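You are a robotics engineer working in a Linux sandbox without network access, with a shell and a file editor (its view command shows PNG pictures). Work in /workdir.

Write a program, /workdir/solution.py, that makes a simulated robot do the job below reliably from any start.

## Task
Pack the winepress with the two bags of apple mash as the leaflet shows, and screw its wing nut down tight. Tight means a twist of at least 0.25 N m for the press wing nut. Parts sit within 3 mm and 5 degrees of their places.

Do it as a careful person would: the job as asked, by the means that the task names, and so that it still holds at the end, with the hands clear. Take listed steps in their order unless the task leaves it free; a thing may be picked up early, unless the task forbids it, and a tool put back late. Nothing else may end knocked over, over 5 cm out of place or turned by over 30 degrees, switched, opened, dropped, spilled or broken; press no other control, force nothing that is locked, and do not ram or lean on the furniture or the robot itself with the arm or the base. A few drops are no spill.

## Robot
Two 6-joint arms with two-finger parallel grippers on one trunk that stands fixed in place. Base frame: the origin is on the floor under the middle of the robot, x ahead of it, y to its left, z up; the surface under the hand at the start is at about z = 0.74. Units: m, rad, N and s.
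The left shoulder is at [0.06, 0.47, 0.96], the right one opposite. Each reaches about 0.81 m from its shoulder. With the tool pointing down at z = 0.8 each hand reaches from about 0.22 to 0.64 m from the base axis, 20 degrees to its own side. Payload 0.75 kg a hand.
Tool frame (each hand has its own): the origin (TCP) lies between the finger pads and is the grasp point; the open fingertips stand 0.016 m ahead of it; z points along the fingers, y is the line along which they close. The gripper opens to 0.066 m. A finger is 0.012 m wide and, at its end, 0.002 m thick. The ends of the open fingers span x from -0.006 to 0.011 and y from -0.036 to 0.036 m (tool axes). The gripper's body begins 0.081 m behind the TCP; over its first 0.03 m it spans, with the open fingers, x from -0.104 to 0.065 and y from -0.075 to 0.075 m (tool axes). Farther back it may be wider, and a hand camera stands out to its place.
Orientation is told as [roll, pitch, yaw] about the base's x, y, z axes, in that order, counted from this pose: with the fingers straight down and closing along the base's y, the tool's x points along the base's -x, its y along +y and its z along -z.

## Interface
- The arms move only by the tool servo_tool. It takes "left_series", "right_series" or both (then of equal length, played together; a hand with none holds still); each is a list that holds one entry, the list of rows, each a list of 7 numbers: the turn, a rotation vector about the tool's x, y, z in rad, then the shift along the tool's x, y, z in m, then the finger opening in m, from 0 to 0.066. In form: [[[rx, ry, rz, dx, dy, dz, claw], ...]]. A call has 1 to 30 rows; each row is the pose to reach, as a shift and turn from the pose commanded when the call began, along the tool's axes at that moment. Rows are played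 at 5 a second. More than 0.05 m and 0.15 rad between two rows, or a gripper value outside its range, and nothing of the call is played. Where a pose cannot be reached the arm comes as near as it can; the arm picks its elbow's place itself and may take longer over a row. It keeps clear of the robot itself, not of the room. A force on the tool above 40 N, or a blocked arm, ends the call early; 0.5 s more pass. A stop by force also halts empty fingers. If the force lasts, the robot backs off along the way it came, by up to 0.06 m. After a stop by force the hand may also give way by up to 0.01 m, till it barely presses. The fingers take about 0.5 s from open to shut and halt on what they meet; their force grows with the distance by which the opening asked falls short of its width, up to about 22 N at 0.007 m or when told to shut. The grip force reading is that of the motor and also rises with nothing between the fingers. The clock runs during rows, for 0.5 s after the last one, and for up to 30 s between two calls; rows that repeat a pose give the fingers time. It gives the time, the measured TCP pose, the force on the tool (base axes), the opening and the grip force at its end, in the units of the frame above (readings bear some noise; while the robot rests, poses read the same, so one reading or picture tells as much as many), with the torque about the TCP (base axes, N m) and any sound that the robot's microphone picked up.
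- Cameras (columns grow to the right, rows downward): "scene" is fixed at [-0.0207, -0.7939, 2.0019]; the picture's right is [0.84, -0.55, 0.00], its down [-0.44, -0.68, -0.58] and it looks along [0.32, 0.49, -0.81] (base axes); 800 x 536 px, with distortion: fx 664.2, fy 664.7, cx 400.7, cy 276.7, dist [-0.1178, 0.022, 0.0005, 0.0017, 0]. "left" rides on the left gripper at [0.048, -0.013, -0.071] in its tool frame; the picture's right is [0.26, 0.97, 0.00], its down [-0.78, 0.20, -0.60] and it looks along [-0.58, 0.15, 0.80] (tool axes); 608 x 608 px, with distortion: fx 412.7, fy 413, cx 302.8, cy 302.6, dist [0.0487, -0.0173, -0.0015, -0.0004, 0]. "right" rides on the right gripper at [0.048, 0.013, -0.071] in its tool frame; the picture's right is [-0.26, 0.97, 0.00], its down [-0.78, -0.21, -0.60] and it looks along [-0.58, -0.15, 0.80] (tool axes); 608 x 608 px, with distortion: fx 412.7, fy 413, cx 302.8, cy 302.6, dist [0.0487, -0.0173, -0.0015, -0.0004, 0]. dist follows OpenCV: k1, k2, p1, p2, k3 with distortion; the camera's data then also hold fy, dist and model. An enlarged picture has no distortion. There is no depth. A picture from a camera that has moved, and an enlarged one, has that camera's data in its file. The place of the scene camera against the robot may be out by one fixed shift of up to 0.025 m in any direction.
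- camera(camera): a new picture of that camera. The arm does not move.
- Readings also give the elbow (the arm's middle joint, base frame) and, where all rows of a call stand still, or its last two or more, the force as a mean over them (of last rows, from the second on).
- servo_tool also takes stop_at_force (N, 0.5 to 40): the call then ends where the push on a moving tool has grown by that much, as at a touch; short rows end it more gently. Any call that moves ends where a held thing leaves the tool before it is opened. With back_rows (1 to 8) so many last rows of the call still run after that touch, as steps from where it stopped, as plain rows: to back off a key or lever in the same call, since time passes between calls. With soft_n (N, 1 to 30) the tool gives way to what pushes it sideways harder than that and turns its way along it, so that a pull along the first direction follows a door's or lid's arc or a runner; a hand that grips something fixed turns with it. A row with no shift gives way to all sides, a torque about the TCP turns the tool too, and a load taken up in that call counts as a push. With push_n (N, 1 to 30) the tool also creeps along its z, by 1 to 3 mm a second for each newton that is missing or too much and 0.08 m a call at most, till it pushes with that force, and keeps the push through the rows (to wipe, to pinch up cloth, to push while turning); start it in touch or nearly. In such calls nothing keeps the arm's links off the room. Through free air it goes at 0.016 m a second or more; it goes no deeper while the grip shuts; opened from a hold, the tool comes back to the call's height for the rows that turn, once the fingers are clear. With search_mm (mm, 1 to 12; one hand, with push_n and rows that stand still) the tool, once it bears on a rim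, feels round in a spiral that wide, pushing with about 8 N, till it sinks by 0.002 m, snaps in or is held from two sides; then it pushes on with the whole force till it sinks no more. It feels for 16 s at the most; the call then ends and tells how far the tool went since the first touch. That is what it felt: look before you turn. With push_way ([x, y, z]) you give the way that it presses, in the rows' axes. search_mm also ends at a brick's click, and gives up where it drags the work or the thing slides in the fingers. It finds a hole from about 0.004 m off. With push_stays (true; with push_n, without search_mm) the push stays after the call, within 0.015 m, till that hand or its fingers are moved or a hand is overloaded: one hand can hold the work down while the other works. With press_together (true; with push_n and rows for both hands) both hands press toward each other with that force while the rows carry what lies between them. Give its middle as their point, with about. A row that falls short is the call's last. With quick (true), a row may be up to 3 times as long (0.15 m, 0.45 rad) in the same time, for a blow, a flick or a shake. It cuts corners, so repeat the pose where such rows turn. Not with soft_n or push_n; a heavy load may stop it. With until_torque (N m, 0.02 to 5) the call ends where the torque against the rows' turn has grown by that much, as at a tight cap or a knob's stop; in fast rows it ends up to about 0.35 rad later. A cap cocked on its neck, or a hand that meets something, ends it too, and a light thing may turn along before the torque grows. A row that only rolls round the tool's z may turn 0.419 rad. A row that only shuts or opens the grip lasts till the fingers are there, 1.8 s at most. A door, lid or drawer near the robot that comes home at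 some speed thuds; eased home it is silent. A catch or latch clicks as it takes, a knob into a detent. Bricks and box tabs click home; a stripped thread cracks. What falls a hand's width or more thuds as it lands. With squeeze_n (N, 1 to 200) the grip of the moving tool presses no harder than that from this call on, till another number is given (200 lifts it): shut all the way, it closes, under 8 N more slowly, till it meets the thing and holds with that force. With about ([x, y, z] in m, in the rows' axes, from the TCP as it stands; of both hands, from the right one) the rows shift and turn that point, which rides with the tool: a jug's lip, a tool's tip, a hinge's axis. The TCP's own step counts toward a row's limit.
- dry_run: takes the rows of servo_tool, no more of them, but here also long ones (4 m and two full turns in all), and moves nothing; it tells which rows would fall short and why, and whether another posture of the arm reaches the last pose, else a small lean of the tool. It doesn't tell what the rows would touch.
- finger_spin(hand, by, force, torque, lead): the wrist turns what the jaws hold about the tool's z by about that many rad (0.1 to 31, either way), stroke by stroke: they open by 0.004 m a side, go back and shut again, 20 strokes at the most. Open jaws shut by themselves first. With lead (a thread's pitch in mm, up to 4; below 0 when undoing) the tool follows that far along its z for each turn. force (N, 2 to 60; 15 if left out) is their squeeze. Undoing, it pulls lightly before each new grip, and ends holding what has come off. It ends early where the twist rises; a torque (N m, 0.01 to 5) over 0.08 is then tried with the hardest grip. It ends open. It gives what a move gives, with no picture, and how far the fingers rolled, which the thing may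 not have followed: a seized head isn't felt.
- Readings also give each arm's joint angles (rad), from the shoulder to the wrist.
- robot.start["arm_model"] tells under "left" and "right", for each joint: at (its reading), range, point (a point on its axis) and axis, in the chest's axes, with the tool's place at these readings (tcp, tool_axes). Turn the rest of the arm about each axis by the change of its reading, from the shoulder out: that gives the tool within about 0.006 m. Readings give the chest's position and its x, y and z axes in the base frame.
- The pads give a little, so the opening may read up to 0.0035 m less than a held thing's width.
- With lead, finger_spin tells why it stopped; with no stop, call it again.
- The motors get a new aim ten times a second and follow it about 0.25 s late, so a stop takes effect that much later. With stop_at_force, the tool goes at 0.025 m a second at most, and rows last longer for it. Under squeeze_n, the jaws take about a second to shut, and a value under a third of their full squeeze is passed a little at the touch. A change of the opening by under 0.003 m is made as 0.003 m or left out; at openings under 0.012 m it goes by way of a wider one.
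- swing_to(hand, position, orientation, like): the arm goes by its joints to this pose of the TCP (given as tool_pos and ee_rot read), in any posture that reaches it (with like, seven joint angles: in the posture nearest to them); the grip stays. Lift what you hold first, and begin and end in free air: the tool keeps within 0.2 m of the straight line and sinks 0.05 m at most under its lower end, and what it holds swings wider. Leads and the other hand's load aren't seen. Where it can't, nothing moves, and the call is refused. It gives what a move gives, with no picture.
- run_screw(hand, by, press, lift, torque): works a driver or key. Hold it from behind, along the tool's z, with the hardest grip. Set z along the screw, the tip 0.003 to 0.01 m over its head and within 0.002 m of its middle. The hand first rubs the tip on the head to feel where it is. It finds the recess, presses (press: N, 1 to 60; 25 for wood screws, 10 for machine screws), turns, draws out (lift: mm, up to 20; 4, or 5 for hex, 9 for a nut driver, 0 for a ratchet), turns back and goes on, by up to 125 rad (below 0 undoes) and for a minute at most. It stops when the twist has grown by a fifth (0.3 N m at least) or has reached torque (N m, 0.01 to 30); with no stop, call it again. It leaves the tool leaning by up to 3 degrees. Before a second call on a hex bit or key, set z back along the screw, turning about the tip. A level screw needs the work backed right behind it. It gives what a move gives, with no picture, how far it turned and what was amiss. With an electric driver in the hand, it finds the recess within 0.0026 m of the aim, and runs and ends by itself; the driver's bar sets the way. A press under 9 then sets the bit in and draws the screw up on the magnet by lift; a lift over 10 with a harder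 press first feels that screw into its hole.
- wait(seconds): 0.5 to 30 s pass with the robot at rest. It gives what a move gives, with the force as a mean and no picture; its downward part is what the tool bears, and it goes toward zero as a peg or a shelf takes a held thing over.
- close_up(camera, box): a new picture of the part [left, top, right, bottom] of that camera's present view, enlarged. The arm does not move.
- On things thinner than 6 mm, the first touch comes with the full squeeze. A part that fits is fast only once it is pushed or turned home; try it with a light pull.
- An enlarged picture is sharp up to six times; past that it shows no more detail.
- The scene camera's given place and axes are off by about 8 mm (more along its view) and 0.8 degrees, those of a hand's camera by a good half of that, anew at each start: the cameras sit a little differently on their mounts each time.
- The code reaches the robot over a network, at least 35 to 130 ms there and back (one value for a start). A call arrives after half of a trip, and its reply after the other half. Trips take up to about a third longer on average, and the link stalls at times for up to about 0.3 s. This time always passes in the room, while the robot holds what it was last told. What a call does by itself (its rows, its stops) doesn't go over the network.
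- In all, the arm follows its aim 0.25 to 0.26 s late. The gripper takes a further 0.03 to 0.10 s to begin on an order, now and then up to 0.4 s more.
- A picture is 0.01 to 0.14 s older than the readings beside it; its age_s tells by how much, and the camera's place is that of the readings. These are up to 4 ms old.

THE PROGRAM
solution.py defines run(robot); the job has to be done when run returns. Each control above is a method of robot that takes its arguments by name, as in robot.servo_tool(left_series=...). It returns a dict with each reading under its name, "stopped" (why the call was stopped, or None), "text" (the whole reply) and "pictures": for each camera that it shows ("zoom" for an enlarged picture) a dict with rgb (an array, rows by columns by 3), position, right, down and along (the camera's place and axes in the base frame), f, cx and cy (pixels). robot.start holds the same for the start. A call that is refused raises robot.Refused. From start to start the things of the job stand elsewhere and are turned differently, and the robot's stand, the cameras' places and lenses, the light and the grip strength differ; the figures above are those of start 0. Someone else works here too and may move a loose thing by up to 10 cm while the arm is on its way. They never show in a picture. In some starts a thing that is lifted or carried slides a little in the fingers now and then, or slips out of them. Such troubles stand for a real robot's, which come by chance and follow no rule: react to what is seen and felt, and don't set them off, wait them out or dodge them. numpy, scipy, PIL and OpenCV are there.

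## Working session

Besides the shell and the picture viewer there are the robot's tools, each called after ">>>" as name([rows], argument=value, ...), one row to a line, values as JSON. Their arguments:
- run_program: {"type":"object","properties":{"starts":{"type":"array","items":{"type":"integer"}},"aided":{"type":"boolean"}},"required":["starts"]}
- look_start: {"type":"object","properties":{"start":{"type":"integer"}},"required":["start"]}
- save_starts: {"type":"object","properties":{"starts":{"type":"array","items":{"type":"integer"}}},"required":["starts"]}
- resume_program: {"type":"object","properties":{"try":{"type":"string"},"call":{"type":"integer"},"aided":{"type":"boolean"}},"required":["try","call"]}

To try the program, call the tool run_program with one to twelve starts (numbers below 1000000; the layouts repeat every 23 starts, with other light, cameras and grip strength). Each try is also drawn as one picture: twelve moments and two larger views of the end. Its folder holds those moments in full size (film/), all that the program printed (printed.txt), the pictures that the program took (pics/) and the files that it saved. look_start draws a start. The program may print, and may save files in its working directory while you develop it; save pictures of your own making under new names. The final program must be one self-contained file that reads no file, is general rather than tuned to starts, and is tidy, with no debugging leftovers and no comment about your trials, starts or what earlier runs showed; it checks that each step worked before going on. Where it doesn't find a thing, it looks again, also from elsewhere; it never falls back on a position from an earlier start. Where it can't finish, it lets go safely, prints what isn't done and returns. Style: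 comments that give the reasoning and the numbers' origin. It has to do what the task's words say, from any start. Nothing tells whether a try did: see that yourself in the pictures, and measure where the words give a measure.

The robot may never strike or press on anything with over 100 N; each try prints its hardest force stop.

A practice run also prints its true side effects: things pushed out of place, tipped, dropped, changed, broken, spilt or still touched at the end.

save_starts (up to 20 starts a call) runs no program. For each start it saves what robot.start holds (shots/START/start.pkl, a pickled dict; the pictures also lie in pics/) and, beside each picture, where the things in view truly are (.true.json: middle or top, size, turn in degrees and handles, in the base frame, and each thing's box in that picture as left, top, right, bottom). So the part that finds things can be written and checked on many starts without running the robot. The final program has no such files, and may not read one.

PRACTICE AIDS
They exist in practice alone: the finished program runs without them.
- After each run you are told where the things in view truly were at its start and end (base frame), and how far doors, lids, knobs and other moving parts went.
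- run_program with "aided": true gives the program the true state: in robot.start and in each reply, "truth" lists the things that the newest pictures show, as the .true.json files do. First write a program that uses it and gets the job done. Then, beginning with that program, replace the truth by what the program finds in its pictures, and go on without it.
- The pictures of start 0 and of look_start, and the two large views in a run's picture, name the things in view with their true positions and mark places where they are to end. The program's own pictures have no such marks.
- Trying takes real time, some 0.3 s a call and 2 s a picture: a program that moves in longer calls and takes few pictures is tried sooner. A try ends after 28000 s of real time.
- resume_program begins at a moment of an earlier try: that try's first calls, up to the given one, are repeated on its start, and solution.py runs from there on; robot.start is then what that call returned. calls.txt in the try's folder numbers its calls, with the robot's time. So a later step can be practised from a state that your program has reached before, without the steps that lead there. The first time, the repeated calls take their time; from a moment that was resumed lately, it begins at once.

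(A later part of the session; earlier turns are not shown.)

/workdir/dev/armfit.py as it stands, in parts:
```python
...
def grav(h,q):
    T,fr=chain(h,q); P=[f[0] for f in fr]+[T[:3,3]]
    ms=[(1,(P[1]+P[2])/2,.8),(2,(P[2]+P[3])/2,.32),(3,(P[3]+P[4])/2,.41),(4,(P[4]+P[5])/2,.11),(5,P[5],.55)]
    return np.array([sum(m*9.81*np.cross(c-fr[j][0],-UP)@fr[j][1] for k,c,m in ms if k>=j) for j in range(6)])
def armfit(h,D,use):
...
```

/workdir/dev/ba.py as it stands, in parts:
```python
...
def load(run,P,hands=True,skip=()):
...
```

```bash
cd /workdir; cat src/10_math.py src/20_solid.py src/35_view.py
```

```text
import time

import cv2
import numpy as np
from scipy import ndimage
from scipy.spatial.transform import Rotation

MM = 1e-3
DEG = np.pi / 180
TABLE = 0.74                        # height of the work top, from the task sheet
UP = np.array([0.0, 0.0, 1.0])


# ---------------------------------------------------------------- poses (4 x 4 matrices)

def turn(vector):
    return cv2.Rodrigues(np.asarray(vector, float))[0]


def turn_of(rot):
    return Rotation.from_matrix(rot).as_rotvec()


def pose(at=(0, 0, 0), rot=None):
    out = np.eye(4)
    out[:3, 3] = at
    if rot is not None:
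        out[:3, :3] = rot
    return out


def flat(x=0.0, y=0.0, z=0.0, yaw=0.0):
    return pose((x, y, z), turn((0, 0, yaw)))


def inv(t):
    return pose(-t[:3, :3].T @ t[:3, 3], t[:3, :3].T)


def apply(t, points):
    return np.asarray(points) @ t[:3, :3].T + t[:3, 3]


def step(six):
    """The pose for a shift (first three numbers) and a rotation vector (last three)."""
    return pose(six[:3], turn(six[3:]))


def step_of(t):
    return np.r_[t[:3, 3], turn_of(t[:3, :3])]


def shifted(t, by):
    return pose(t[:3, 3] + by, t[:3, :3])


def yaw_of(t):
    return np.arctan2(t[1, 0] - t[0, 1], t[0, 0] + t[1, 1])


def wrap(angle, period=2 * np.pi):
    return (angle + period / 2) % period - period / 2


def norm(v):
    return np.linalg.norm(v, axis=-1)


def unit(v):
    return v / np.maximum(norm(v), 1e-12)[..., None]


def square(axes):
    """The rotation nearest to three rounded axes."""
    u, _, v = np.linalg.svd(np.array(axes, float).T)
    return u @ v


# ---------------------------------------------------------------- solids

GREEN, RED, WOOD, BROWN, CLOTH, BLACK, OTHER = range(7)


class Shape:
    """A union of convex pieces. A piece is (colour, rings): polygons in mm with equally many
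    corners, joined one to the next and closed at both ends."""

    def __init__(self, pieces):
        corners, edges, sides, planes, owner, self.pieces = [], [], [], [], [], []
        for index, (_, rings) in enumerate(pieces):
            rings = np.array(rings, float) * MM
            count, size = rings.shape[:2]
            ids = np.arange(count * size).reshape(count, size)
            points = rings.reshape(-1, 3)
            faces = [list(ids[0])[::-1], list(ids[-1])]
            faces += [[ids[r, k], ids[r, (k + 1) % size], ids[r + 1, (k + 1) % size], ids[r + 1, k]]
                      for r in range(count - 1) for k in range(size)]
            first, base, own, shared = sum(map(len, planes)), sum(map(len, corners)), [], {}
            for number, face in enumerate(faces):
                middle = points[face].mean(0)
                spokes = points[face] - middle
                normal = unit(np.cross(spokes, np.roll(spokes, -1, 0)).sum(0))
                normal = normal if normal @ (middle - points.mean(0)) > 0 else -normal
                own.append([*normal, normal @ middle])
                for a, b in zip(face, face[1:] + face[:1]):
                    shared.setdefault((min(a, b), max(a, b)), []).append(first + number)
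            edges += [(base + a, base + b) for a, b in shared]
            sides += list(shared.values())
            owner += [index] * len(shared)
            corners.append(points)
            planes.append(np.array(own))
            self.pieces.append(points)
        self.colour = np.array([colour for colour, _ in pieces])
        self.corners, self.planes = np.vstack(corners), np.vstack(planes)
        self.edges, self.sides, self.owner = np.array(edges), np.array(sides), np.array(owner)
        self.middles = np.array([(p.min(0) + p.max(0)) / 2 for p in corners])
        self.radii = np.array([norm(p - m).max() for p, m in zip(corners, self.middles)])
        self.middle = (self.corners.min(0) + self.corners.max(0)) / 2
        self.radius = norm(self.corners - self.middle).max()
        self.piece_planes = planes

    def cast(self, origin, rays):
        """Distance, piece and face normal at which each unit ray first meets the shape."""
        depth, piece = np.full(len(rays), np.inf), np.zeros(len(rays), int)
        normal = np.zeros((len(rays), 3))
        to = self.middles - origin
        near = (rays @ to.T) ** 2 > (to ** 2).sum(1) - self.radii ** 2
        for index in np.flatnonzero(near.any(0)):
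            which, planes = np.flatnonzero(near[:, index]), self.piece_planes[index]
            slope = rays[which] @ planes[:, :3].T
            reach = (planes[:, 3] - planes[:, :3] @ origin) / np.where(slope == 0, 1e-12, slope)
            enter = np.where(slope < 0, reach, -np.inf)
            leave = np.where(slope >= 0, reach, np.inf).min(1)
            face, first = enter.argmax(1), enter.max(1)
            hit = (first < leave) & (first > 0) & (first < depth[which])
            which = which[hit]
            depth[which], piece[which], normal[which] = first[hit], index, planes[face[hit], :3]
        return depth, piece, normal


def prism(outline, low, high):
    return [[(x, y, z) for x, y in outline] for z in (low, high)]


def box(x0, x1, y0, y1, z0, z1):
    return prism([(x0, y0), (x1, y0), (x1, y1), (x0, y1)], z0, z1)


def arc(radius, start, end, count):
    return [(radius * np.cos(a), radius * np.sin(a)) for a in np.linspace(start, end, count)]


def lathe(profile, count, x=0.0, y=0.0):
    """A round piece about an upright axis; profile lists (radius, height)."""
    return [[(x + u, y + v, z) for u, v in arc(r, 0, 2 * np.pi, count + 1)[:-1]] for r, z in profile]


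def hoop(inner, outer, low, high, start, end, count):
    cuts = np.linspace(start, end, count + 1)
    return [prism(arc(outer, a, b, 2) + arc(inner, b, a, 2), low, high)
            for a, b in zip(cuts, cuts[1:])]


def turned(rings, vector):
    return np.array(rings, float) @ turn(vector).T


def segment(radius, cut, count):
    """The part of a circle beyond the line x = cut."""
    half = np.arccos(cut / radius)
    return arc(radius, -half, half, count)


# ---------------------------------------------------------------- pictures

def colour_features(rgb):
    logs = np.log(rgb + 8.0)
    return np.stack([logs[..., 0] - logs[..., 1], logs[..., 1] - logs[..., 2],
                     logs.mean(-1)], -1).astype(np.float32)


def colour_chances(rgb):
    """For each pixel the chance of each colour class, from a few Gaussians a class."""
    features = colour_features(rgb).reshape(-1, 3)
    density = np.full((len(features), OTHER + 1), 1e-3, np.float32)
    for colour, mean, spread in PALETTE:
        z = (features - np.float32(mean)) / np.float32(spread)
        density[:, colour] += np.exp(-0.5 * (z * z).sum(1))
    return (density / density.sum(1, keepdims=True)).reshape(*rgb.shape[:-1], OTHER + 1)


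class View:
    """One picture, freed of lens distortion, and the camera that took it."""

    def __init__(self, picture, camera, balance=1.0):
        self.focal, self.centre = picture["f"], np.array([picture["cx"], picture["cy"]])
        self.camera, self.balance, self.hiders, self.gain = camera, balance, [], 1.0
        rgb = np.asarray(picture["rgb"], np.uint8)
        self.size = np.array(rgb.shape[1::-1])
        if picture.get("dist") is not None:
            lens, plain = (np.array([[self.focal, 0, self.centre[0]], [0, fy, self.centre[1]], [0, 0, 1]])
                           for fy in (picture.get("fy", self.focal), self.focal))
            maps = cv2.initUndistortRectifyMap(lens, np.array(picture["dist"], float), None, plain,
                                               tuple(self.size), cv2.CV_32FC1)
            rgb = cv2.remap(rgb, *maps, cv2.INTER_CUBIC, borderMode=cv2.BORDER_REPLICATE)
        self.rgb = cv2.GaussianBlur(rgb.astype(np.float32), (0, 0), 0.7)

    def flatten(self, seen):
        return seen[..., :2] / np.maximum(seen[..., 2:], 1e-3) * self.focal + self.centre

    def project(self, points):
        return self.flatten(apply(inv(self.camera.pose), points))

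    def rays(self, pixels):
        plane = (np.asarray(pixels, float) - self.centre) / self.focal
        return unit(np.c_[plane, np.ones(len(plane))]) @ self.camera.pose[:3, :3].T

    def inside(self, pixels, margin=0):
        return ((pixels >= margin) & (pixels <= self.size - 1 - margin)).all(-1)


def stated_pose(picture):
    return pose(picture["position"], square([picture[k] for k in ("right", "down", "along")]))


# Pale wood, brown wood and cloth shade into one another, so each counts in part for the others.
ALIKE = np.eye(OTHER + 1, dtype=np.float32)
ALIKE[WOOD, BROWN] = ALIKE[BROWN, WOOD] = 0.7
ALIKE[WOOD, CLOTH] = ALIKE[CLOTH, WOOD] = 0.5
```

```bash
cd /workdir; cat src/40_fit.py; cat dev/shapes_p.py dev/env.py
```

```text
# ---------------------------------------------------------------- fitting models to pictures

class Node:
    """A pose that pictures can correct. `guess` and `spread` (three shifts in m and three turns
    in rad, in its own axes) say what is known beforehand; without a spread it is held fixed."""

    def __init__(self, at, spread=None):
        self.expect(at, spread)

    def expect(self, at, spread=None):
        self.pose, self.guess, self.cov = at.copy(), at.copy(), np.zeros((6, 6))
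        self.spread = None if spread is None else np.array(spread, float)


class Body(Node):
    """A shape at a pose. `rough` is how far the real surface departs from the model; a body
    without it only hides what lies behind it."""

    def __init__(self, shape, at, spread=None, rough=None):
        super().__init__(at, spread)
        self.shape, self.rough = shape, rough


def trace(bodies, origin, rays):
    """What each ray meets first: distance, body (-1: the table or the room), piece, colour, normal."""
    with np.errstate(divide="ignore"):
        depth = np.where(rays[:, 2] < -0.02, (TABLE - origin[2]) / rays[:, 2], 9.0)
    body, piece = np.full(len(rays), -1), np.zeros(len(rays), int)
    colour, normal = np.where(depth < 9, GREEN, OTHER), np.tile(UP, (len(rays), 1))
    for index, b in enumerate(bodies):
        to = apply(b.pose, b.shape.middle) - origin
        near = np.flatnonzero((rays @ to) ** 2 > to @ to - b.shape.radius ** 2)
        if len(near):
            d, p, n = b.shape.cast(apply(inv(b.pose), origin), rays[near] @ b.pose[:3, :3])
            hit = d < depth[near]
            near = near[hit]
            depth[near], body[near], piece[near] = d[hit], index, p[hit]
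            colour[near], normal[near] = b.shape.colour[p[hit]], n[hit] @ b.pose[:3, :3].T
    return depth, body, piece, colour, normal


class Lines:
    """Short search lines across the edges of the bodies that one view should show, each with
    the best few places at which the picture has such an edge."""

    def __init__(self, view, bodies, reach, spacing=7.0):
        self.view, self.bodies = view, bodies
        found = [self.sample(i, b, spacing) for i, b in enumerate(bodies) if b.rough]
        self.body, self.edge, self.share, self.point, self.pixel, self.normal, self.range, piece = (
            np.concatenate(column) for column in zip(*found))
        origin = view.camera.pose[:3, 3]
        a, b = (trace(bodies, origin, view.rays(self.pixel + side * self.normal)) for side in (-1.2, 1.2))
        # An edge shows if its own piece lies on one side of it, nothing hides the other side,
        # and the two sides differ in colour, slope or distance.
        slack = 1.5 * MM + 6 * self.range / view.focal
        own = [(s[1] == self.body) & (s[2] == piece) & (abs(s[0] - self.range) < 2 * slack) for s in (a, b)]
        free = np.minimum(a[0], b[0]) > self.range - slack
        differ = (a[3] != b[3]) | ((a[4] * b[4]).sum(1) < 0.85) | (abs(a[0] - b[0]) > 2 * slack)
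        keep = (own[0] | own[1]) & free & differ
        for name in ("body", "edge", "share", "point", "pixel", "normal", "range"):
            setattr(self, name, getattr(self, name)[keep])
        self.colours = np.c_[a[3], b[3]][keep]
        rough = np.array([body.rough or 0 for body in bodies])
        self.noise = np.hypot(0.6, rough[self.body] * view.focal / self.range)
        self.offset, self.score = self.search(int(reach))

    def sample(self, index, body, spacing):
        shape, view = body.shape, self.view
        to_camera = inv(view.camera.pose) @ body.pose
        eye = inv(to_camera)[:3, 3]
        front = (shape.planes[:, :3] @ eye > shape.planes[:, 3])[shape.sides]
        crease = np.prod(shape.planes[shape.sides, :3], axis=1).sum(1) < 0.85
        ends = apply(to_camera, shape.corners)[shape.edges]
        edge = np.flatnonzero(((front[:, 0] != front[:, 1]) | (front.all(1) & crease))
                              & (ends[:, :, 2].min(1) > 0.02))
        span = np.diff(view.flatten(ends[edge]), axis=1)[:, 0]
        count = np.minimum(np.floor(norm(span) / spacing + 0.7), 150).astype(int)
        which = np.repeat(np.arange(len(edge)), count)
        share = (np.arange(len(which)) - (np.cumsum(count) - count)[which] + 0.5) / count[which]
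        edge, tips = edge[which], shape.corners[shape.edges[edge[which]]]
        point = tips[:, 0] + share[:, None] * (tips[:, 1] - tips[:, 0])
        seen = apply(to_camera, point)
        pixel = view.flatten(seen)
        columns = (np.full(len(edge), index), edge, share, point, pixel,
                   unit(span[which, ::-1] * (1, -1)), norm(seen), shape.owner[edge])
        return [column[view.inside(pixel, 5)] for column in columns]

    def search(self, reach, keep=4):
        if not len(self.pixel):
            return np.zeros((0, keep)), np.zeros((0, keep))
        along = np.arange(-reach - 4, reach + 5)
        grid = (self.pixel[:, None] + along[:, None] * self.normal[:, None]).astype(np.float32)
        aside = (1.5 * self.normal[:, None, ::-1] * (1, -1)).astype(np.float32)
        rgb = sum(cv2.remap(self.view.rgb, grid + k * aside, None, cv2.INTER_LINEAR,
                            borderMode=cv2.BORDER_REPLICATE) for k in (-1, 0, 1)) / 3
        chance = colour_chances(rgb * self.view.balance)
        rows = np.arange(len(rgb))
        a, b = (chance[rows, :, self.colours[:, k]] for k in (0, 1))
        # Behind a body there may be anything, so the table's side need only differ from the body.
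        loose = np.isin(self.colours, (GREEN, OTHER))
        a, b = (np.where(loose[:, k, None], np.maximum(x, 0.5 * (1 - y)), x)
                for k, x, y in ((0, a, b), (1, b, a)))
        before, after = (ndimage.uniform_filter1d(x, 2, axis=1) for x in (a, b))
        fits = np.sqrt(np.maximum(before[:, 2:-6] * after[:, 7:-1], 0))
        slope = norm(rgb[:, 2:] - rgb[:, :-2])
        left, mid, right = slope[:, 2:-4], slope[:, 3:-3], slope[:, 4:-2]
        contrast = mid / (rgb[:, 4:-4].mean(2) + 40)
        score = contrast ** 2 / (contrast ** 2 + 0.15 ** 2) * (fits + 0.02)
        score *= (mid >= left) & (mid > right)
        score *= np.where(self.colours[:, :1] == self.colours[:, 1:], 0.5, 1.0)
        offset = along[4:-4] + 0.5 * (right - left) / np.maximum(2 * mid - left - right, 1e-6)
        best = np.argsort(-score, axis=1)[:, :keep]
        return offset[rows[:, None], best], score[rows[:, None], best]

    def measure(self, blur):
        """Per line: the miss in pixels, its weight, and its slopes against camera and body."""
        view = self.view
        frames = np.array([inv(view.camera.pose) @ b.pose for b in self.bodies])[self.body]
        seen = np.einsum("nij,nj->ni", frames[:, :3, :3], self.point) + frames[:, :3, 3]
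        now = ((view.flatten(seen) - self.pixel) * self.normal).sum(1)
        width = np.hypot(blur, 1.5 * self.noise)
        miss = self.offset - now[:, None]
        chance = self.score * np.exp(-0.5 * (miss / width[:, None]) ** 2)
        total = chance.sum(1)
        self.match = total / (total + 0.08)
        self.miss = (chance * miss).sum(1) / (total + 1e-12)
        pull = np.c_[self.normal, -(self.normal * seen[:, :2]).sum(1) / seen[:, 2]] * view.focal / seen[:, 2:]
        in_body = np.einsum("ni,nij->nj", pull, frames[:, :3, :3])
        # Neighbouring lines share their errors, so about six of them count as one.
        weight = self.match / (6 * (self.noise ** 2 + 0.25 * blur ** 2))
        return (self.miss, weight, np.c_[-pull, np.cross(pull, seen)],
                np.c_[in_body, np.cross(self.point, in_body)])


def fit(views, bodies, reaches=(12, 5)):
    """Correct the free cameras and bodies together so that the models' edges lie on the pictures'.
    Each round searches `reach` pixels to both sides and narrows its choice step by step."""
    nodes = [n for n in dict.fromkeys([v.camera for v in views] + bodies) if n.spread is not None]
    slot = {n: slice(6 * k, 6 * k + 6) for k, n in enumerate(nodes)}
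    for reach in reaches:
        every = [Lines(v, bodies + v.hiders, reach * v.gain) for v in views]
        for blur in np.geomspace(reach / 2, max(reach / 8, 0.6), 6):
            hessian, gradient = np.zeros((6 * len(nodes),) * 2), np.zeros(6 * len(nodes))
            for lines in every:
                miss, weight, by_camera, by_body = lines.measure(blur * lines.view.gain)
                slopes = np.zeros((len(miss), 6 * len(nodes)))
                if lines.view.camera in slot:
                    slopes[:, slot[lines.view.camera]] = by_camera
                for index, body in enumerate(lines.bodies):
                    if body in slot:
                        slopes[lines.body == index, slot[body]] = by_body[lines.body == index]
                hessian += slopes.T @ (slopes * weight[:, None])
                gradient += slopes.T @ (weight * miss)
            for n in nodes:
                n.information = hessian[slot[n], slot[n]].copy()
                hessian[slot[n], slot[n]] += np.diag(n.spread ** -2)
                gradient[slot[n]] += step_of(inv(n.pose) @ n.guess) * n.spread ** -2
            cov = np.linalg.inv(hessian)
            for n in nodes:
                n.pose, n.cov = n.pose @ step(cov[slot[n]] @ gradient), cov[slot[n], slot[n]]
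    for lines in every:
        lines.measure(0.8 * lines.view.gain)
    return every


def support(every, body):
    """How many lines should show the body, and the share of them that found their edge."""
    match = np.concatenate([lines.match[lines.body == lines.bodies.index(body)]
                            for lines in every if body in lines.bodies])
    return len(match), (match > 0.5).mean() if len(match) else 0.0


def align(view, bodies, angle, roll):
    """Turn the camera by up to `angle` (and `roll` about its axis) to where the colours of the
    picture best match those of the bodies: a start for fit() that needs no nearby edges."""
    stride = 6
    grid = np.stack(np.meshgrid(*(np.arange(0, n, stride) for n in view.size)), -1)
    small = cv2.blur(view.rgb, (3, 3))[::stride, ::stride]
    chance = colour_chances(small * view.balance) @ ALIKE
    if view.hiders:
        hidden = trace(view.hiders, view.camera.pose[:3, 3], view.rays(grid.reshape(-1, 2)))[1] >= 0
        chance[hidden.reshape(small.shape[:2])] = 0.4
    chance = np.pad(cv2.GaussianBlur(chance, (0, 0), 0.7), ((1, 1), (1, 1), (0, 0)), constant_values=0.4)
    for scale in (1.0, 0.3):
        rays = view.rays(grid.reshape(-1, 2))
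        _, body, _, colour, _ = trace(bodies, view.camera.pose[:3, 3], rays)
        near = ndimage.binary_dilation((body >= 0).reshape(small.shape[:2]), iterations=2).ravel()
        use = np.flatnonzero(near & (colour != OTHER))
        if not len(use):
            return
        use = use[::1 + len(use) // 1200]
        local = (rays[use] @ view.camera.pose[:3, :3]).astype(np.float32)
        tilts = np.linspace(-1, 1, 13) * angle * scale
        turns = np.stack(np.meshgrid(tilts, tilts, np.linspace(-1, 1, 5) * roll * scale), -1).reshape(-1, 3)
        cell = view.flatten(local @ Rotation.from_rotvec(turns).as_matrix().astype(np.float32)) / stride
        u, v = (np.clip(cell[..., k] + 1.5, 0, chance.shape[1 - k] - 1).astype(int) for k in (0, 1))
        best = chance[v, u, colour[use]].mean(1).argmax()
        view.camera.pose = view.camera.pose @ pose(rot=turn(turns[best]))
PALETTE=[(GREEN,(-.2,.25,4.7),(.12,.15,.8)),(RED,(1.5,.1,3.8),(.5,.25,.7)),(RED,(.8,.05,4.7),(.25,.1,.4)),(WOOD,(.28,.55,4.8),(.15,.2,.6)),(BROWN,(.45,.7,4.4),(.15,.2,.6)),
 (CLOTH,(.08,.23,5.1),(.07,.12,.45)),(BLACK,(.04,0,3.5),(.12,.12,.7))]
PAR=dict(
 press=dict(R=91,Ri=87,rim=80,floor=68,bot=64,pR=56,pr=53,ph=76,pc=73,ribL=82,ribW=3.5,ribH=84,sr=7,top=250,f0=95,f1=125,fw=13,ft=4,bx=113,bh=8,lw=8,l0=94,l1=104,u0=62,u1=72),
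 basket=dict(ri=57.5,ro=64.5,w=9.8,a0=13,rb=66.3,b0=12,b1=24,b2=70,b3=82,be=2.5,sx=9,sy=75.5,sr=7,s0=66,s1=86),
 board=dict(R=55,cut=2,t=14,c0=19,c1=37,cl=37,nr=9),
 nut=dict(R=32.5,e=4,hr=14.5,hz=12,top=34,wr=5.5,wz=25,br=8,bx=53),
 pin=dict(w=16,t=4,h=20,ch=3,py=9,pr=2.5,pl=24),
 bag=dict(R=53,cut=9,R0=51,cut0=10,R1=51,cut1=10,h=68,z0=6,z1=62),
 block=dict(l=42.5,w=12,h=22),
 holder=dict(l=50,w=26,h=30))
class NS:
    def __init__(s,d): s.__dict__.update(d)
def mk(kind,d=None):
    p=NS(d or PAR[kind])
    if kind=='press':
        P=[(RED,lathe([(p.Ri+1.5,p.floor-3),(p.Ri+1.5,p.floor)],24)),(RED,lathe([(p.pR,p.floor),(p.pR,p.pc),(p.pr,p.ph)],40)),
           (RED,[[(-p.ribW,y,p.floor),(p.ribW,y,p.floor),(p.ribW,y,p.ribH-4),(0,y,p.ribH),(-p.ribW,y,p.ribH-4)] for y in (-p.ribL,p.ribL)]),
           (BLACK,lathe([(p.sr,p.ph),(p.sr,p.top-2),(p.sr-2,p.top)],16))]
        P+=[(RED,r) for r in hoop(p.Ri,p.R,p.bot,p.rim,0,2*np.pi,48)]
        for a in (0,120*DEG,-120*DEG):
            P+=[(RED,turned(box(p.f0,p.f1,-p.fw,p.fw,0,p.ft),(0,0,a))),
                (RED,turned([box(p.l0,p.l1,-p.lw,p.lw,p.ft,0)[0],box(p.u0,p.u1,-p.lw,p.lw,p.bot,0)[0]],(0,0,a)))]
    if kind=='basket':
        P=[(WOOD,turned(box(p.ri,p.ro,-p.w,p.w,0,90),(0,0,a*DEG))) for a in np.linspace(p.a0-90,90-p.a0,8)]
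        e=(90-p.be)*DEG
        for lo,hi in ((p.b0,p.b1),(p.b2,p.b3)): P+=[(RED,r) for r in hoop(p.rb-1.2,p.rb,lo,hi,-e,e,16)]
        P+=[(RED,lathe([(p.sr,p.s0),(p.sr,p.s1)],16,p.sx,s*p.sy)) for s in(1,-1)]
    if kind=='board':
        P=[(BROWN,prism(segment(p.R,p.cut,19),0,p.t)),(BROWN,box(p.c0,p.c1,-p.cl,p.cl,p.t,30))]
    if kind=='nut':
        P=[(BLACK,lathe([(p.R,0),(p.R,p.e),(p.hr,p.hz)],32)),(BLACK,lathe([(p.hr,p.hz),(p.hr,p.top)],24))]
        for s in (1,-1):
            P+=[(BLACK,turned(lathe([(p.wr,10),(p.wr,p.bx-5)],12),(0,s*np.pi/2,0))+(0,0,p.wz)),
                (BLACK,turned(lathe([(p.wr,p.bx-6),(p.br,p.bx),(p.br*.85,p.bx+5),(3.5,61)],12),(0,s*np.pi/2,0))+(0,0,p.wz))]
    if kind=='pin':
        o=[(-p.w,0),(p.w,0),(p.w,p.h-p.ch),(p.w-p.ch,p.h),(p.ch-p.w,p.h),(-p.w,p.h-p.ch)]
        P=[(BLACK,[[(x,y,z) for x,z in o] for y in(-p.t,p.t)])]+[(BLACK,lathe([(p.pr,-p.pl),(p.pr,0)],12,s*p.py,0)) for s in (1,-1)]
    if kind=='bag':
        P=[(CLOTH,[[(x,y,z) for x,y in segment(r,c,15)] for r,c,z in ((p.R0,p.cut0,0),(p.R,p.cut,p.z0),(p.R,p.cut,p.z1),(p.R1,p.cut1,p.h))])]
    if kind in('block','holder'): P=[(WOOD,box(-p.l,p.l,-p.w,p.w,0,p.h))]
    return Shape(P)
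KIND={'apple mash bag':'bag','basket half':'basket','locking pin':'pin','press board':'board','press block':'block','press wing nut':'nut','pin holder':'holder'}
SG={'bag':1,'basket':1,'board':1}
def true_pose(t):
    k=KIND[t['name']]; c=t['centre']; T=flat(c[0],c[1],t['foot_top_z'][0],t['yaw']*DEG)
    if k in SG: T=T@flat(yaw=SG[k]*np.pi/2)@flat(x=-{'bag':31,'basket':34.3,'board':28.5}[k]*MM)
    if k=='pin': T=T@flat(z=0.024,yaw=np.pi/2)
    return k,T
def draw(lines,scale=1,base=None):
    im=cv2.resize(lines.view.rgb[...,::-1].astype(np.uint8),None,fx=scale,fy=scale,interpolation=cv2.INTER_CUBIC)
    fr=np.array([b.pose for b in lines.bodies])[lines.body]
    px=lines.view.project(np.einsum('nij,nj->ni',fr[:,:3,:3],lines.point)+fr[:,:3,3])
    m=getattr(lines,'match',np.ones(len(px)))
    for p,w in zip(px,m): cv2.circle(im,tuple(int(x) for x in np.round(((p+.5)*scale-.5)*16)),16,(255,255,0) if w>.5 else (255,0,255),-1,cv2.LINE_AA,4)
    return im
def tile(ims,cols):
    h=max(i.shape[0] for i in ims); w=max(i.shape[1] for i in ims)
    M=np.zeros(((len(ims)+cols-1)//cols*h,cols*w,3),np.uint8)
    for k,i in enumerate(ims): M[k//cols*h:k//cols*h+i.shape[0],k%cols*w:k%cols*w+i.shape[1]]=i
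    return M
PAR['finger']=dict(zt=16,xa=-6,xb=6,t=2,zk=-35,ka=-22,kb=22,ki=3,ko=20,zb=-50,ba=-27,bb=27,bi=4,bo=23)
def mk_finger(s,d=None):
    p=NS(d or PAR['finger'])
    r=[box(p.xa,p.xb,0,p.t,p.zt,0)[0],box(p.ka,p.kb,p.ki,p.ko,p.zk,0)[0],box(p.ba,p.bb,p.bi,p.bo,p.zb,0)[0],box(-20,20,p.bi,p.bo,-74,0)[0]]
    return Shape([(BLACK,np.array(r)*(1,s,1))])
FING={s:mk_finger(s) for s in (1,-1)}
def mount(h):
    sg=1 if h=='left' else -1
    return pose((0.048,-0.013*sg,-0.071),square([[0.26*sg,0.97,0],[-0.78,0.2*sg,-0.6],[-0.58,0.15*sg,0.8]]))
def fingers(h,cam,w):
    T=cam@inv(mount(h))
    return [Body(FING[s],T@flat(y=s*w/2)) for s in (1,-1)]
def rpy(a): return Rotation.from_euler('xyz',a).as_matrix()@np.diag([-1.,1,-1])
import pickle,glob,json,sys,os
os.environ['OPENBLAS_NUM_THREADS']='1'
for f in ['src/10_math.py','src/20_solid.py','src/35_view.py','src/40_fit.py','dev/shapes_p.py']:
    exec(compile(open('/workdir/'+f).read(),f,'exec'))
np.set_printoptions(precision=2,suppress=True,linewidth=200)
```

```bash
cd /workdir; cat dev/kin0.py dev/base0.py dev/armfit.py solution.py
```

```text
LU=0.30594; LF=0.3; LT=0.2; AU=0.1974
QLO=np.array([-3.054,-1.815,0.035,-3.054,-1.832,-3.054]); QHI=np.array([3.054,1.221,3.106,3.054,2.199,3.054])
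def Rz(a): c,s=np.cos(a),np.sin(a); return np.array([[c,-s,0],[s,c,0],[0,0,1.]])
def Ry(a): c,s=np.cos(a),np.sin(a); return np.array([[c,0,s],[0,1,0],[-s,0,c]])
def Rx(a): c,s=np.cos(a),np.sin(a); return np.array([[1,0,0],[0,c,-s],[0,s,c]])
def fk(h,q):
    m=1 if h=='right' else -1
    S=np.array([0.06,-0.47*m,0.96]); A=Rz(m*q[0])
    E=S+A@Ry(q[1]+AU)@[0,0,LU]; F=A@Ry(q[1]+q[2]); W=E+F@[0,0,LF]
    R=F@Rz(m*q[3])@Ry(q[4])@Rz(m*q[5])
    return W+R@[0,0,LT],R
def ik(h,p,R):
    m=1 if h=='right' else -1
    S=np.array([0.06,-0.47*m,0.96]); d=p-LT*R[:,2]-S; L=np.linalg.norm(d)
    c=(L*L-LU*LU-LF*LF)/(2*LU*LF)
    if abs(c)>1: return []
    e=np.arccos(c); q1=np.arctan2(d[1],d[0])
    u=np.arctan2(np.hypot(d[0],d[1]),d[2])-np.arctan2(LF*np.sin(e),LU+LF*np.cos(e))
    M=(Rz(q1)@Ry(u+e)).T@R; out=[]
    for s in (1,-1):
        q=np.array([m*q1,u-AU,e+AU,m*np.arctan2(s*M[1,2],s*M[0,2]),s*np.arccos(np.clip(M[2,2],-1,1)),m*np.arctan2(s*M[2,1],-s*M[2,0])])
        if (q>QLO).all() and (q<QHI).all(): out.append(q)
    return out
def q6(q7): return np.array(q7)[[0,1,3,4,5,6]]
def q7(q): return [float(x) for x in np.insert(q,2,0)]
def swing(b,h,p,R):
    qs=ik(h,np.array(p),R); q0=q6(b.last[h+'_joint angles'])
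    if not qs: print('no ik',p); return False
    q=min(qs,key=lambda q:np.abs(q-q0).sum())
    try: r=b.r.swing_to(hand=h,position=[float(x) for x in p],orientation=[float(x) for x in torpy(R)],like=q7(q))
    except b.r.Refused as e: print('refused',e); return False
    b.cmd[h]=(np.array(p),R); b.keep('swing',r); return True
def follow(b,h,poses,w=None,hold=0,**kw):
    if w is not None: b.w[h]=w
    poses=list(poses)+[poses[-1]]*hold
    for i in range(0,len(poses),30):
        p0,Ra=b.cmd[h]
        rows=[[*map(float,vr(Ra.T@R)),*map(float,Ra.T@(p-p0)),b.w[h]] for p,R in poses[i:i+30]]
        r=b.r.servo_tool(**{h+'_series':[rows]},**kw); b.cmd[h]=poses[i:i+30][-1]; b.keep('go',r)
        if r['stopped']: print('stopped',r['stopped']); return False
    return True
def jmove(b,h,p,R,w=None,hold=0):
    qs=ik(h,np.array(p),R); q0=q6(b.last[h+'_joint angles'])
    if not qs: print('no ik',p); return False
    q=min(qs,key=lambda q:np.abs(q-q0).sum())
    c=ik(h,*b.cmd[h])
    if c: q0=min(c,key=lambda q:np.abs(q-q0).sum())
    n=1
    while True:
        P=[b.cmd[h]]+[fk(h,q0+(q-q0)*k/n) for k in range(1,n+1)]
        if all(np.linalg.norm(a[0]-c[0])<0.045 and np.linalg.norm(vr(a[1].T@c[1]))<0.14 for a,c in zip(P,P[1:])): break
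        n+=1
    return follow(b,h,P[1:],w,hold)
import numpy as np, pickle, time, os
from scipy.spatial.transform import Rotation as Rot
R0=np.diag([-1.,1,-1])
def rv(v): return Rot.from_rotvec(v).as_matrix()
def vr(R): return Rot.from_matrix(R).as_rotvec()
def rpy(a): return Rot.from_euler('xyz',a).as_matrix()@R0
def torpy(R): return Rot.from_matrix(R@R0).as_euler('xyz')
class Bot:
    def __init__(s,robot):
        s.r=robot; s.last=robot.start; s.log=[]; s.w={'left':0.066,'right':0.066}
        s.cmd={h:s.pose(h) for h in ('left','right')}
        s.keep('start',robot.start)
    def keep(s,tag,r):
        d={k:v for k,v in r.items() if k!='pictures'}
        d['pictures']={c:dict(p) for c,p in (r.get('pictures') or {}).items()} if tag in('start','pic') else {}
        d['tag']=tag; d['cmd']=dict(s.cmd); s.log.append(d)
        if 't' in r: s.last=r
        return r
    def pose(s,h): return np.array(s.last[h+'_tool_pos']), rpy(s.last[h+'_ee_rot'])
    def go(s,h,p,R,w=None,step=0.04,astep=0.13,hold=0,**kw):
        p0,Ra=s.cmd[h]; p=np.array(p,float)
        if w is not None: s.w[h]=w
        d=Ra.T@(p-p0); a=vr(Ra.T@R)
        n=int(max(1,np.ceil(np.linalg.norm(d)/step),np.ceil(np.linalg.norm(a)/astep)))
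        rows=[[*(a*k/n),*(d*k/n),s.w[h]] for k in range(1,n+1)]
        rows+= [rows[-1]]*hold
        r=s.r.servo_tool(**{h+'_series':[[list(map(float,x)) for x in rows]]},**kw)
        s.cmd[h]=(p,R)
        return s.keep('go',r)
    def pic(s,c,box=None):
        r=s.r.camera(camera=c) if box is None else s.r.close_up(camera=c,box=[int(b) for b in box])
        r=dict(r); r['cam']=c; r['box']=box
        for k,v in s.last.items():
            if k.startswith(('left_','right_')): r.setdefault(k,v)
        return s.keep('pic',r)
    def save(s): pickle.dump(s.log,open('log.pkl','wb'))
from scipy.optimize import least_squares
def chain(h,q):
    m=1 if h=='right' else -1
    T=flat(0.06,-0.47*m,0.96); fr=[]
    for k,(ax,ln) in enumerate((((0,0,m),(0,0,0)),((0,1,0),(.06,0,.3)),((0,1,0),(0,0,.2)),((0,0,m),(0,0,.1)),((0,1,0),(0,0,.1047)),((0,0,m),(0,0,.0953)))):
        fr.append((T[:3,3].copy(),T[:3,:3]@ax)); T=T@pose(rot=turn(np.array(ax)*q[k]))@pose(ln)
    return T,fr
def grav(h,q):
    T,fr=chain(h,q); P=[f[0] for f in fr]+[T[:3,3]]
    ms=[(1,(P[1]+P[2])/2,.8),(2,(P[2]+P[3])/2,.32),(3,(P[3]+P[4])/2,.41),(4,(P[4]+P[5])/2,.11),(5,P[5],.55)]
    return np.array([sum(m*9.81*np.cross(c-fr[j][0],-UP)@fr[j][1] for k,c,m in ms if k>=j) for j in range(6)])
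def armfit(h,D,use):
    Q=np.array([np.array(d[1])[[0,1,3,4,5,6]] for d in D]); G=np.array([grav(h,q) for q in Q])
    sig=np.r_[[.05]*6,[.004]*3,[.008]*3,np.array([.01]*6)*use[0],np.array([.005]*3+[.01]*3)*use[1],np.array([.01]*6)*use[2]]
    def res(x,raw=False):
        x=x*sig; out=[]
        for q,g,d in zip(Q,G,D):
            T=step(x[18:24])@chain(h,q+x[:6]+x[12:18]*g+x[24:30]*q)[0]@inv(chain(h,q)[0])@d[2]@step(x[6:12])
            out.append(step_of(inv(T)@d[3])/([MM]*3+[DEG]*3))
        return np.array(out) if raw else np.r_[(np.array(out)/([.5]*3+[.15]*3)).ravel(),x/np.maximum(sig,1e-9)]
    x=least_squares(res,np.zeros(30),loss='soft_l1').x; r=res(x,True); x=x*sig
    print(h,use,'rms',np.sqrt((r**2).mean(0)),'\n  off',x[:6]/DEG,'mount',x[6:9]/MM,x[9:12]/DEG,'\n  sag',x[12:18]/DEG,'base',x[18:21]/MM,x[21:24]/DEG,'gear',x[24:]*100)
    return r
import numpy as np, pickle, time, os
from scipy.spatial.transform import Rotation as Rot
R0=np.diag([-1.,1,-1])
def rv(v): return Rot.from_rotvec(v).as_matrix()
def vr(R): return Rot.from_matrix(R).as_rotvec()
def rpy(a): return Rot.from_euler('xyz',a).as_matrix()@R0
def torpy(R): return Rot.from_matrix(R@R0).as_euler('xyz')
class Bot:
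    def __init__(s,robot):
        s.r=robot; s.last=robot.start; s.log=[]; s.w={'left':0.066,'right':0.066}
        s.cmd={h:s.pose(h) for h in ('left','right')}
        s.keep('start',robot.start)
    def keep(s,tag,r):
        d={k:v for k,v in r.items() if k!='pictures'}
        d['pictures']={c:dict(p) for c,p in (r.get('pictures') or {}).items()} if tag in('start','pic') else {}
        d['tag']=tag; d['cmd']=dict(s.cmd); s.log.append(d)
        if 't' in r: s.last=r
        return r
    def pose(s,h): return np.array(s.last[h+'_tool_pos']), rpy(s.last[h+'_ee_rot'])
    def go(s,h,p,R,w=None,step=0.04,astep=0.13,hold=0,**kw):
        p0,Ra=s.cmd[h]; p=np.array(p,float)
        if w is not None: s.w[h]=w
        d=Ra.T@(p-p0); a=vr(Ra.T@R)
        n=int(max(1,np.ceil(np.linalg.norm(d)/step),np.ceil(np.linalg.norm(a)/astep)))
        rows=[[*(a*k/n),*(d*k/n),s.w[h]] for k in range(1,n+1)]
        rows+= [rows[-1]]*hold
        r=s.r.servo_tool(**{h+'_series':[[list(map(float,x)) for x in rows]]},**kw)
        s.cmd[h]=(p,R)
        return s.keep('go',r)
    def pic(s,c,box=None):
        r=s.r.camera(camera=c) if box is None else s.r.close_up(camera=c,box=[int(b) for b in box])
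        r=dict(r); r['cam']=c; r['box']=box
        for k,v in s.last.items():
            if k.startswith(('left_','right_')): r.setdefault(k,v)
        return s.keep('pic',r)
    def save(s): pickle.dump(s.log,open('log.pkl','wb'))
import cv2
def cam_K(p): return np.array([[p['f'],0,p['cx']],[0,p.get('fy',p['f']),p['cy']],[0,0,1.]])
def cam_R(p):
    M=np.array([p['right'],p['down'],p['along']],float).T
    u,_,v=np.linalg.svd(M); return u@v
def proj(p,X):
    R=cam_R(p); Xc=(np.atleast_2d(X)-np.array(p['position']))@R
    return cv2.projectPoints(Xc.astype(float),np.zeros(3),np.zeros(3),cam_K(p),np.array(p.get('dist',np.zeros(5)),float))[0][:,0]
def ray(p,uv):
    n=cv2.undistortPoints(np.array(uv,float).reshape(-1,1,2),cam_K(p),np.array(p.get('dist',np.zeros(5)),float))[:,0]
    return np.c_[n,np.ones(len(n))]@cam_R(p).T
def onplane(p,uv,z):
    d=ray(p,uv); o=np.array(p['position']); return o+d*((z-o[2])/d[:,2])[:,None]
def look(h,eye,target,roll=0):
    """tool pose that puts hand camera at eye looking at target"""
    sg=1 if h=='left' else -1
    C=np.array([[0.26*sg,0.97,0],[-0.78,0.2*sg,-0.6],[-0.58,0.15*sg,0.8]]).T
    u,_,v=np.linalg.svd(C); C=u@v
    a=np.array(target,float)-eye; a/=np.linalg.norm(a)
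    d=np.array([0,0,1.])-a*a[2]; d/=np.linalg.norm(d)
    Rc=np.c_[np.cross(d,a),d,a]@rv([0,0,roll])
    R=Rc@C.T
    return np.array(eye)-R@np.array([0.048,-0.013*sg,-0.071]),R
LU=0.30594; LF=0.3; LT=0.2; AU=0.1974
QLO=np.array([-3.054,-1.815,0.035,-3.054,-1.832,-3.054]); QHI=np.array([3.054,1.221,3.106,3.054,2.199,3.054])
def Rz(a): c,s=np.cos(a),np.sin(a); return np.array([[c,-s,0],[s,c,0],[0,0,1.]])
def Ry(a): c,s=np.cos(a),np.sin(a); return np.array([[c,0,s],[0,1,0],[-s,0,c]])
def Rx(a): c,s=np.cos(a),np.sin(a); return np.array([[1,0,0],[0,c,-s],[0,s,c]])
def fk(h,q):
    m=1 if h=='right' else -1
    S=np.array([0.06,-0.47*m,0.96]); A=Rz(m*q[0])
    E=S+A@Ry(q[1]+AU)@[0,0,LU]; F=A@Ry(q[1]+q[2]); W=E+F@[0,0,LF]
    R=F@Rz(m*q[3])@Ry(q[4])@Rz(m*q[5])
    return W+R@[0,0,LT],R
def ik(h,p,R):
    m=1 if h=='right' else -1
    S=np.array([0.06,-0.47*m,0.96]); d=p-LT*R[:,2]-S; L=np.linalg.norm(d)
    c=(L*L-LU*LU-LF*LF)/(2*LU*LF)
    if abs(c)>1: return []
    e=np.arccos(c); q1=np.arctan2(d[1],d[0])
    u=np.arctan2(np.hypot(d[0],d[1]),d[2])-np.arctan2(LF*np.sin(e),LU+LF*np.cos(e))
    M=(Rz(q1)@Ry(u+e)).T@R; out=[]
    for s in (1,-1):
        q=np.array([m*q1,u-AU,e+AU,m*np.arctan2(s*M[1,2],s*M[0,2]),s*np.arccos(np.clip(M[2,2],-1,1)),m*np.arctan2(s*M[2,1],-s*M[2,0])])
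        if (q>QLO).all() and (q<QHI).all(): out.append(q)
    return out
def q6(q7): return np.array(q7)[[0,1,3,4,5,6]]
def q7(q): return [float(x) for x in np.insert(q,2,0)]
def swing(b,h,p,R):
    qs=ik(h,np.array(p),R); q0=q6(b.last[h+'_joint angles'])
    if not qs: print('no ik',p); return False
    q=min(qs,key=lambda q:np.abs(q-q0).sum())
    try: r=b.r.swing_to(hand=h,position=[float(x) for x in p],orientation=[float(x) for x in torpy(R)],like=q7(q))
    except b.r.Refused as e: print('refused',e); return False
    b.cmd[h]=(np.array(p),R); b.keep('swing',r); return True
def follow(b,h,poses,w=None,hold=0,**kw):
    if w is not None: b.w[h]=w
    poses=list(poses)+[poses[-1]]*hold
    for i in range(0,len(poses),30):
        p0,Ra=b.cmd[h]
        rows=[[*map(float,vr(Ra.T@R)),*map(float,Ra.T@(p-p0)),b.w[h]] for p,R in poses[i:i+30]]
        r=b.r.servo_tool(**{h+'_series':[rows]},**kw); b.cmd[h]=poses[i:i+30][-1]; b.keep('go',r)
        if r['stopped']: print('stopped',r['stopped']); return False
    return True
def jmove(b,h,p,R,w=None,hold=0):
    qs=ik(h,np.array(p),R); q0=q6(b.last[h+'_joint angles'])
    if not qs: print('no ik',p); return False
    q=min(qs,key=lambda q:np.abs(q-q0).sum())
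    c=ik(h,*b.cmd[h])
    if c: q0=min(c,key=lambda q:np.abs(q-q0).sum())
    n=1
    while True:
        P=[b.cmd[h]]+[fk(h,q0+(q-q0)*k/n) for k in range(1,n+1)]
        if all(np.linalg.norm(a[0]-c[0])<0.045 and np.linalg.norm(vr(a[1].T@c[1]))<0.14 for a,c in zip(P,P[1:])): break
        n+=1
    return follow(b,h,P[1:],w,hold)
def run(robot):
    b=Bot(robot); rng=np.random.default_rng(1); D=[]
    jmove(b,'left',[0.2,0.45,1.05],rpy([0,0,0]),hold=2)
    for h,m in (('right',1),('left',-1)):
        p,R=b.pose(h); print(swing(b,h,p,R),b.pose(h)[0]-p)
        for P,a in (([0.3,-0.45,1.0],[0,0,0]),([0.55,-0.45,0.92],[0,0,0.5]),([0.4,-0.2,1.03],[0,0,0]),([0.62,-0.4,0.95],[0.3,-0.5,1.0]),([0.3,-0.3,0.95],[0.5,0,0])):
            P=np.array(P)*[1,m,1]; R=rpy(np.array(a)*[m,1,m])
            if not jmove(b,h,P,R,hold=1): continue
            q=min(ik(h,P,R),key=lambda q:abs(q[3])); q0=q.copy()
            for k in range(24):
                D.append((h,q.copy(),q6(b.last[h+'_joint angles']),b.last[h+'_wrist_force'],k))
                q=q0+0.6*(q-q0)+rng.normal(size=6)*np.array([.008,.012,.025,.015,.015,.015])*rng.choice([.4,1])
                follow(b,h,[fk(h,q)])
        jmove(b,h,[0.2,-0.45*m,1.05],rpy([0,0,0]),hold=2)
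    pickle.dump(D,open('fr.pkl','wb'))
```

```bash
cd /workdir; cat > /tmp/fr.py <<'E'
exec(open('/workdir/dev/env.py').read())
exec(open('/workdir/dev/armfit.py').read())
for st in (2,7):
    D=pickle.load(open(f'/workdir/runs/010_start{st}/fr.pkl','rb'))
    print(st,len(D))
    segs=[];
    for d in D:
        if d[4]==0: segs.append([])
        segs[-1].append(d)
    for s in segs:
        h=s[0][0]; C=np.array([d[1] for d in s]); M=np.array([d[2] for d in s]); g=grav(h,C[0])
        out=[]
        for j in range(6):
            best=None
            for lo in np.arange(-.035,.035,.0005):
                for hi in np.arange(lo,.04,.0005):
                    e=np.clip(M[:-1,j],C[1:,j]+lo,C[1:,j]+hi)-M[1:,j]
                    r=(e**2).mean()
                    if best is None or r<best[0]: best=(r,lo,hi)
            out.append('%5.1f±%4.1f(%3.1f|%5.2f)'%((best[1]+best[2])*500,(best[2]-best[1])*500,1e3*best[0]**.5,g[j]))
        print(h[0],' '.join(out))
E
python3 /tmp/fr.py
```

```text
2 240
r   0.5± 4.0(1.7| 0.00)   8.3± 7.8(1.2| 2.27)   5.0± 8.0(1.4| 3.19)   0.0± 4.0(2.0| 0.00)   2.8± 5.8(2.6| 0.00)  -0.2± 2.8(3.4| 0.00)
r  -0.5± 2.5(1.5| 0.00)  18.8± 9.8(0.6| 6.66)   7.8± 6.2(3.5| 3.17)  -0.7± 3.8(2.1| 0.00)   1.0± 3.5(3.3| 0.00)  -1.0± 3.5(2.9| 0.00)
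r  -0.2± 2.3(1.3| 0.00)  20.3±12.3(1.6| 5.62)   5.5± 5.5(3.1| 3.26)  -0.5± 2.5(2.0| 0.00)   0.8± 2.3(3.3| 0.00)  -0.7± 2.3(1.8| 0.00)
r   1.0± 2.5(0.9| 0.00)  26.8±12.8(1.2| 7.83)   4.8± 4.8(5.8| 3.24)  -5.7± 4.3(1.9|-0.34)   1.3± 1.8(3.9|-0.02)   1.5± 2.5(2.9| 0.00)
r  -0.2± 2.3(2.5| 0.00)  13.0± 9.0(1.6| 2.72)   4.3± 7.2(3.1| 2.97)  -2.0± 2.5(2.8|-0.25)  -0.7± 6.3(3.2| 0.00)   0.3± 1.8(3.4| 0.00)
l  -1.7± 3.8(1.8| 0.00)  11.0± 6.0(1.9| 2.27)   6.5± 9.0(2.0| 3.19)  -0.7± 3.3(2.4| 0.00)  -1.0± 3.5(2.0| 0.00)  -0.5± 4.0(3.6| 0.00)
l   0.5± 3.0(1.2| 0.00)  21.3±13.8(1.7| 6.66)   5.3± 7.2(2.8| 3.17)   0.0± 3.0(1.3| 0.00)   0.8± 2.3(3.0| 0.00)  -0.7± 4.8(2.6| 0.00)
l  -0.2± 1.8(1.3| 0.00)  19.5±12.0(1.4| 5.62)   7.5± 8.5(3.0| 3.26)  -0.2± 3.3(2.2| 0.00)  -1.7± 4.3(2.7| 0.00)  -1.2± 4.3(2.8| 0.00)
l   1.8± 1.8(0.9| 0.00)  24.3±14.3(2.5| 7.83)   8.8± 8.8(7.6| 3.24)  -5.0± 3.0(2.0|-0.34)  -2.2± 2.8(4.7|-0.02)  -0.5± 3.0(3.2| 0.00)
l   2.0± 3.0(2.8| 0.00)  13.0± 9.0(1.3| 2.72)   6.0± 8.5(4.2| 2.97)  -0.7± 4.3(2.5|-0.25)  -4.2± 4.3(3.4| 0.00)   0.8± 4.2(3.8| 0.00)
7 240
r   0.3± 2.8(1.5| 0.00)   9.8± 7.2(1.3| 2.27)   5.8± 7.2(1.8| 3.19)   1.3± 2.3(1.6| 0.00)   1.0± 5.5(2.0| 0.00)  -0.5± 2.5(3.4| 0.00)
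r  -0.5± 2.0(1.5| 0.00)  18.5±11.5(1.1| 6.66)   7.0± 8.5(3.6| 3.17)  -1.0± 3.5(1.8| 0.00)   1.5± 5.0(3.5| 0.00)  -1.2± 2.3(2.8| 0.00)
r   0.0± 2.5(1.6| 0.00)  21.0±12.5(0.6| 5.62)   3.3± 9.3(3.4| 3.26)  -0.2± 3.8(1.9| 0.00)   2.8± 4.2(2.5| 0.00)  -1.2± 2.8(2.0| 0.00)
r   0.0± 3.0(1.4| 0.00)  28.0±11.5(2.0| 7.83)   1.5± 8.0(5.4| 3.24)  -4.5± 3.0(1.7|-0.34)   3.5± 3.0(3.1|-0.02)   2.0± 1.5(2.7| 0.00)
r   0.5± 3.5(2.0| 0.00)  15.5±10.0(2.9| 2.72)   4.0±10.0(2.5| 2.97)  -0.7± 3.3(2.8|-0.25)   1.5± 4.0(2.7| 0.00)  -0.5± 2.0(4.1| 0.00)
l  -0.7± 5.3(2.3| 0.00)  10.0± 7.0(1.8| 2.27)   7.0± 7.5(2.4| 3.19)  -0.2± 2.8(2.0| 0.00)   0.3± 4.2(2.4| 0.00)  -3.0± 5.0(3.7| 0.00)
l   0.5± 2.5(1.3| 0.00)  24.3±15.3(1.0| 6.66)   5.5± 8.0(3.7| 3.17)  -2.0± 3.5(2.3| 0.00)  -1.5± 3.0(3.9| 0.00)  -1.7± 2.3(2.6| 0.00)
l  -0.5± 4.0(1.3| 0.00)  24.3±12.8(1.5| 5.62)   3.8± 7.2(4.1| 3.26)   0.5± 3.5(1.7| 0.00)  -0.5± 4.5(2.3| 0.00)  -2.0± 1.5(2.9| 0.00)
l   1.3± 3.8(1.1| 0.00)  24.5±15.0(2.6| 7.83)   3.5± 3.5(8.9| 3.24)  -5.7± 4.3(1.9|-0.34)  -1.2± 4.3(4.6|-0.02)   1.0± 3.5(2.9| 0.00)
l   2.5± 7.0(3.2| 0.00)  11.5±11.0(1.7| 2.72)   7.3± 7.8(2.4| 2.97)  -3.2± 3.8(2.9|-0.25)  -4.0± 5.5(3.0| 0.00)   2.5± 2.5(5.4| 0.00)
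```

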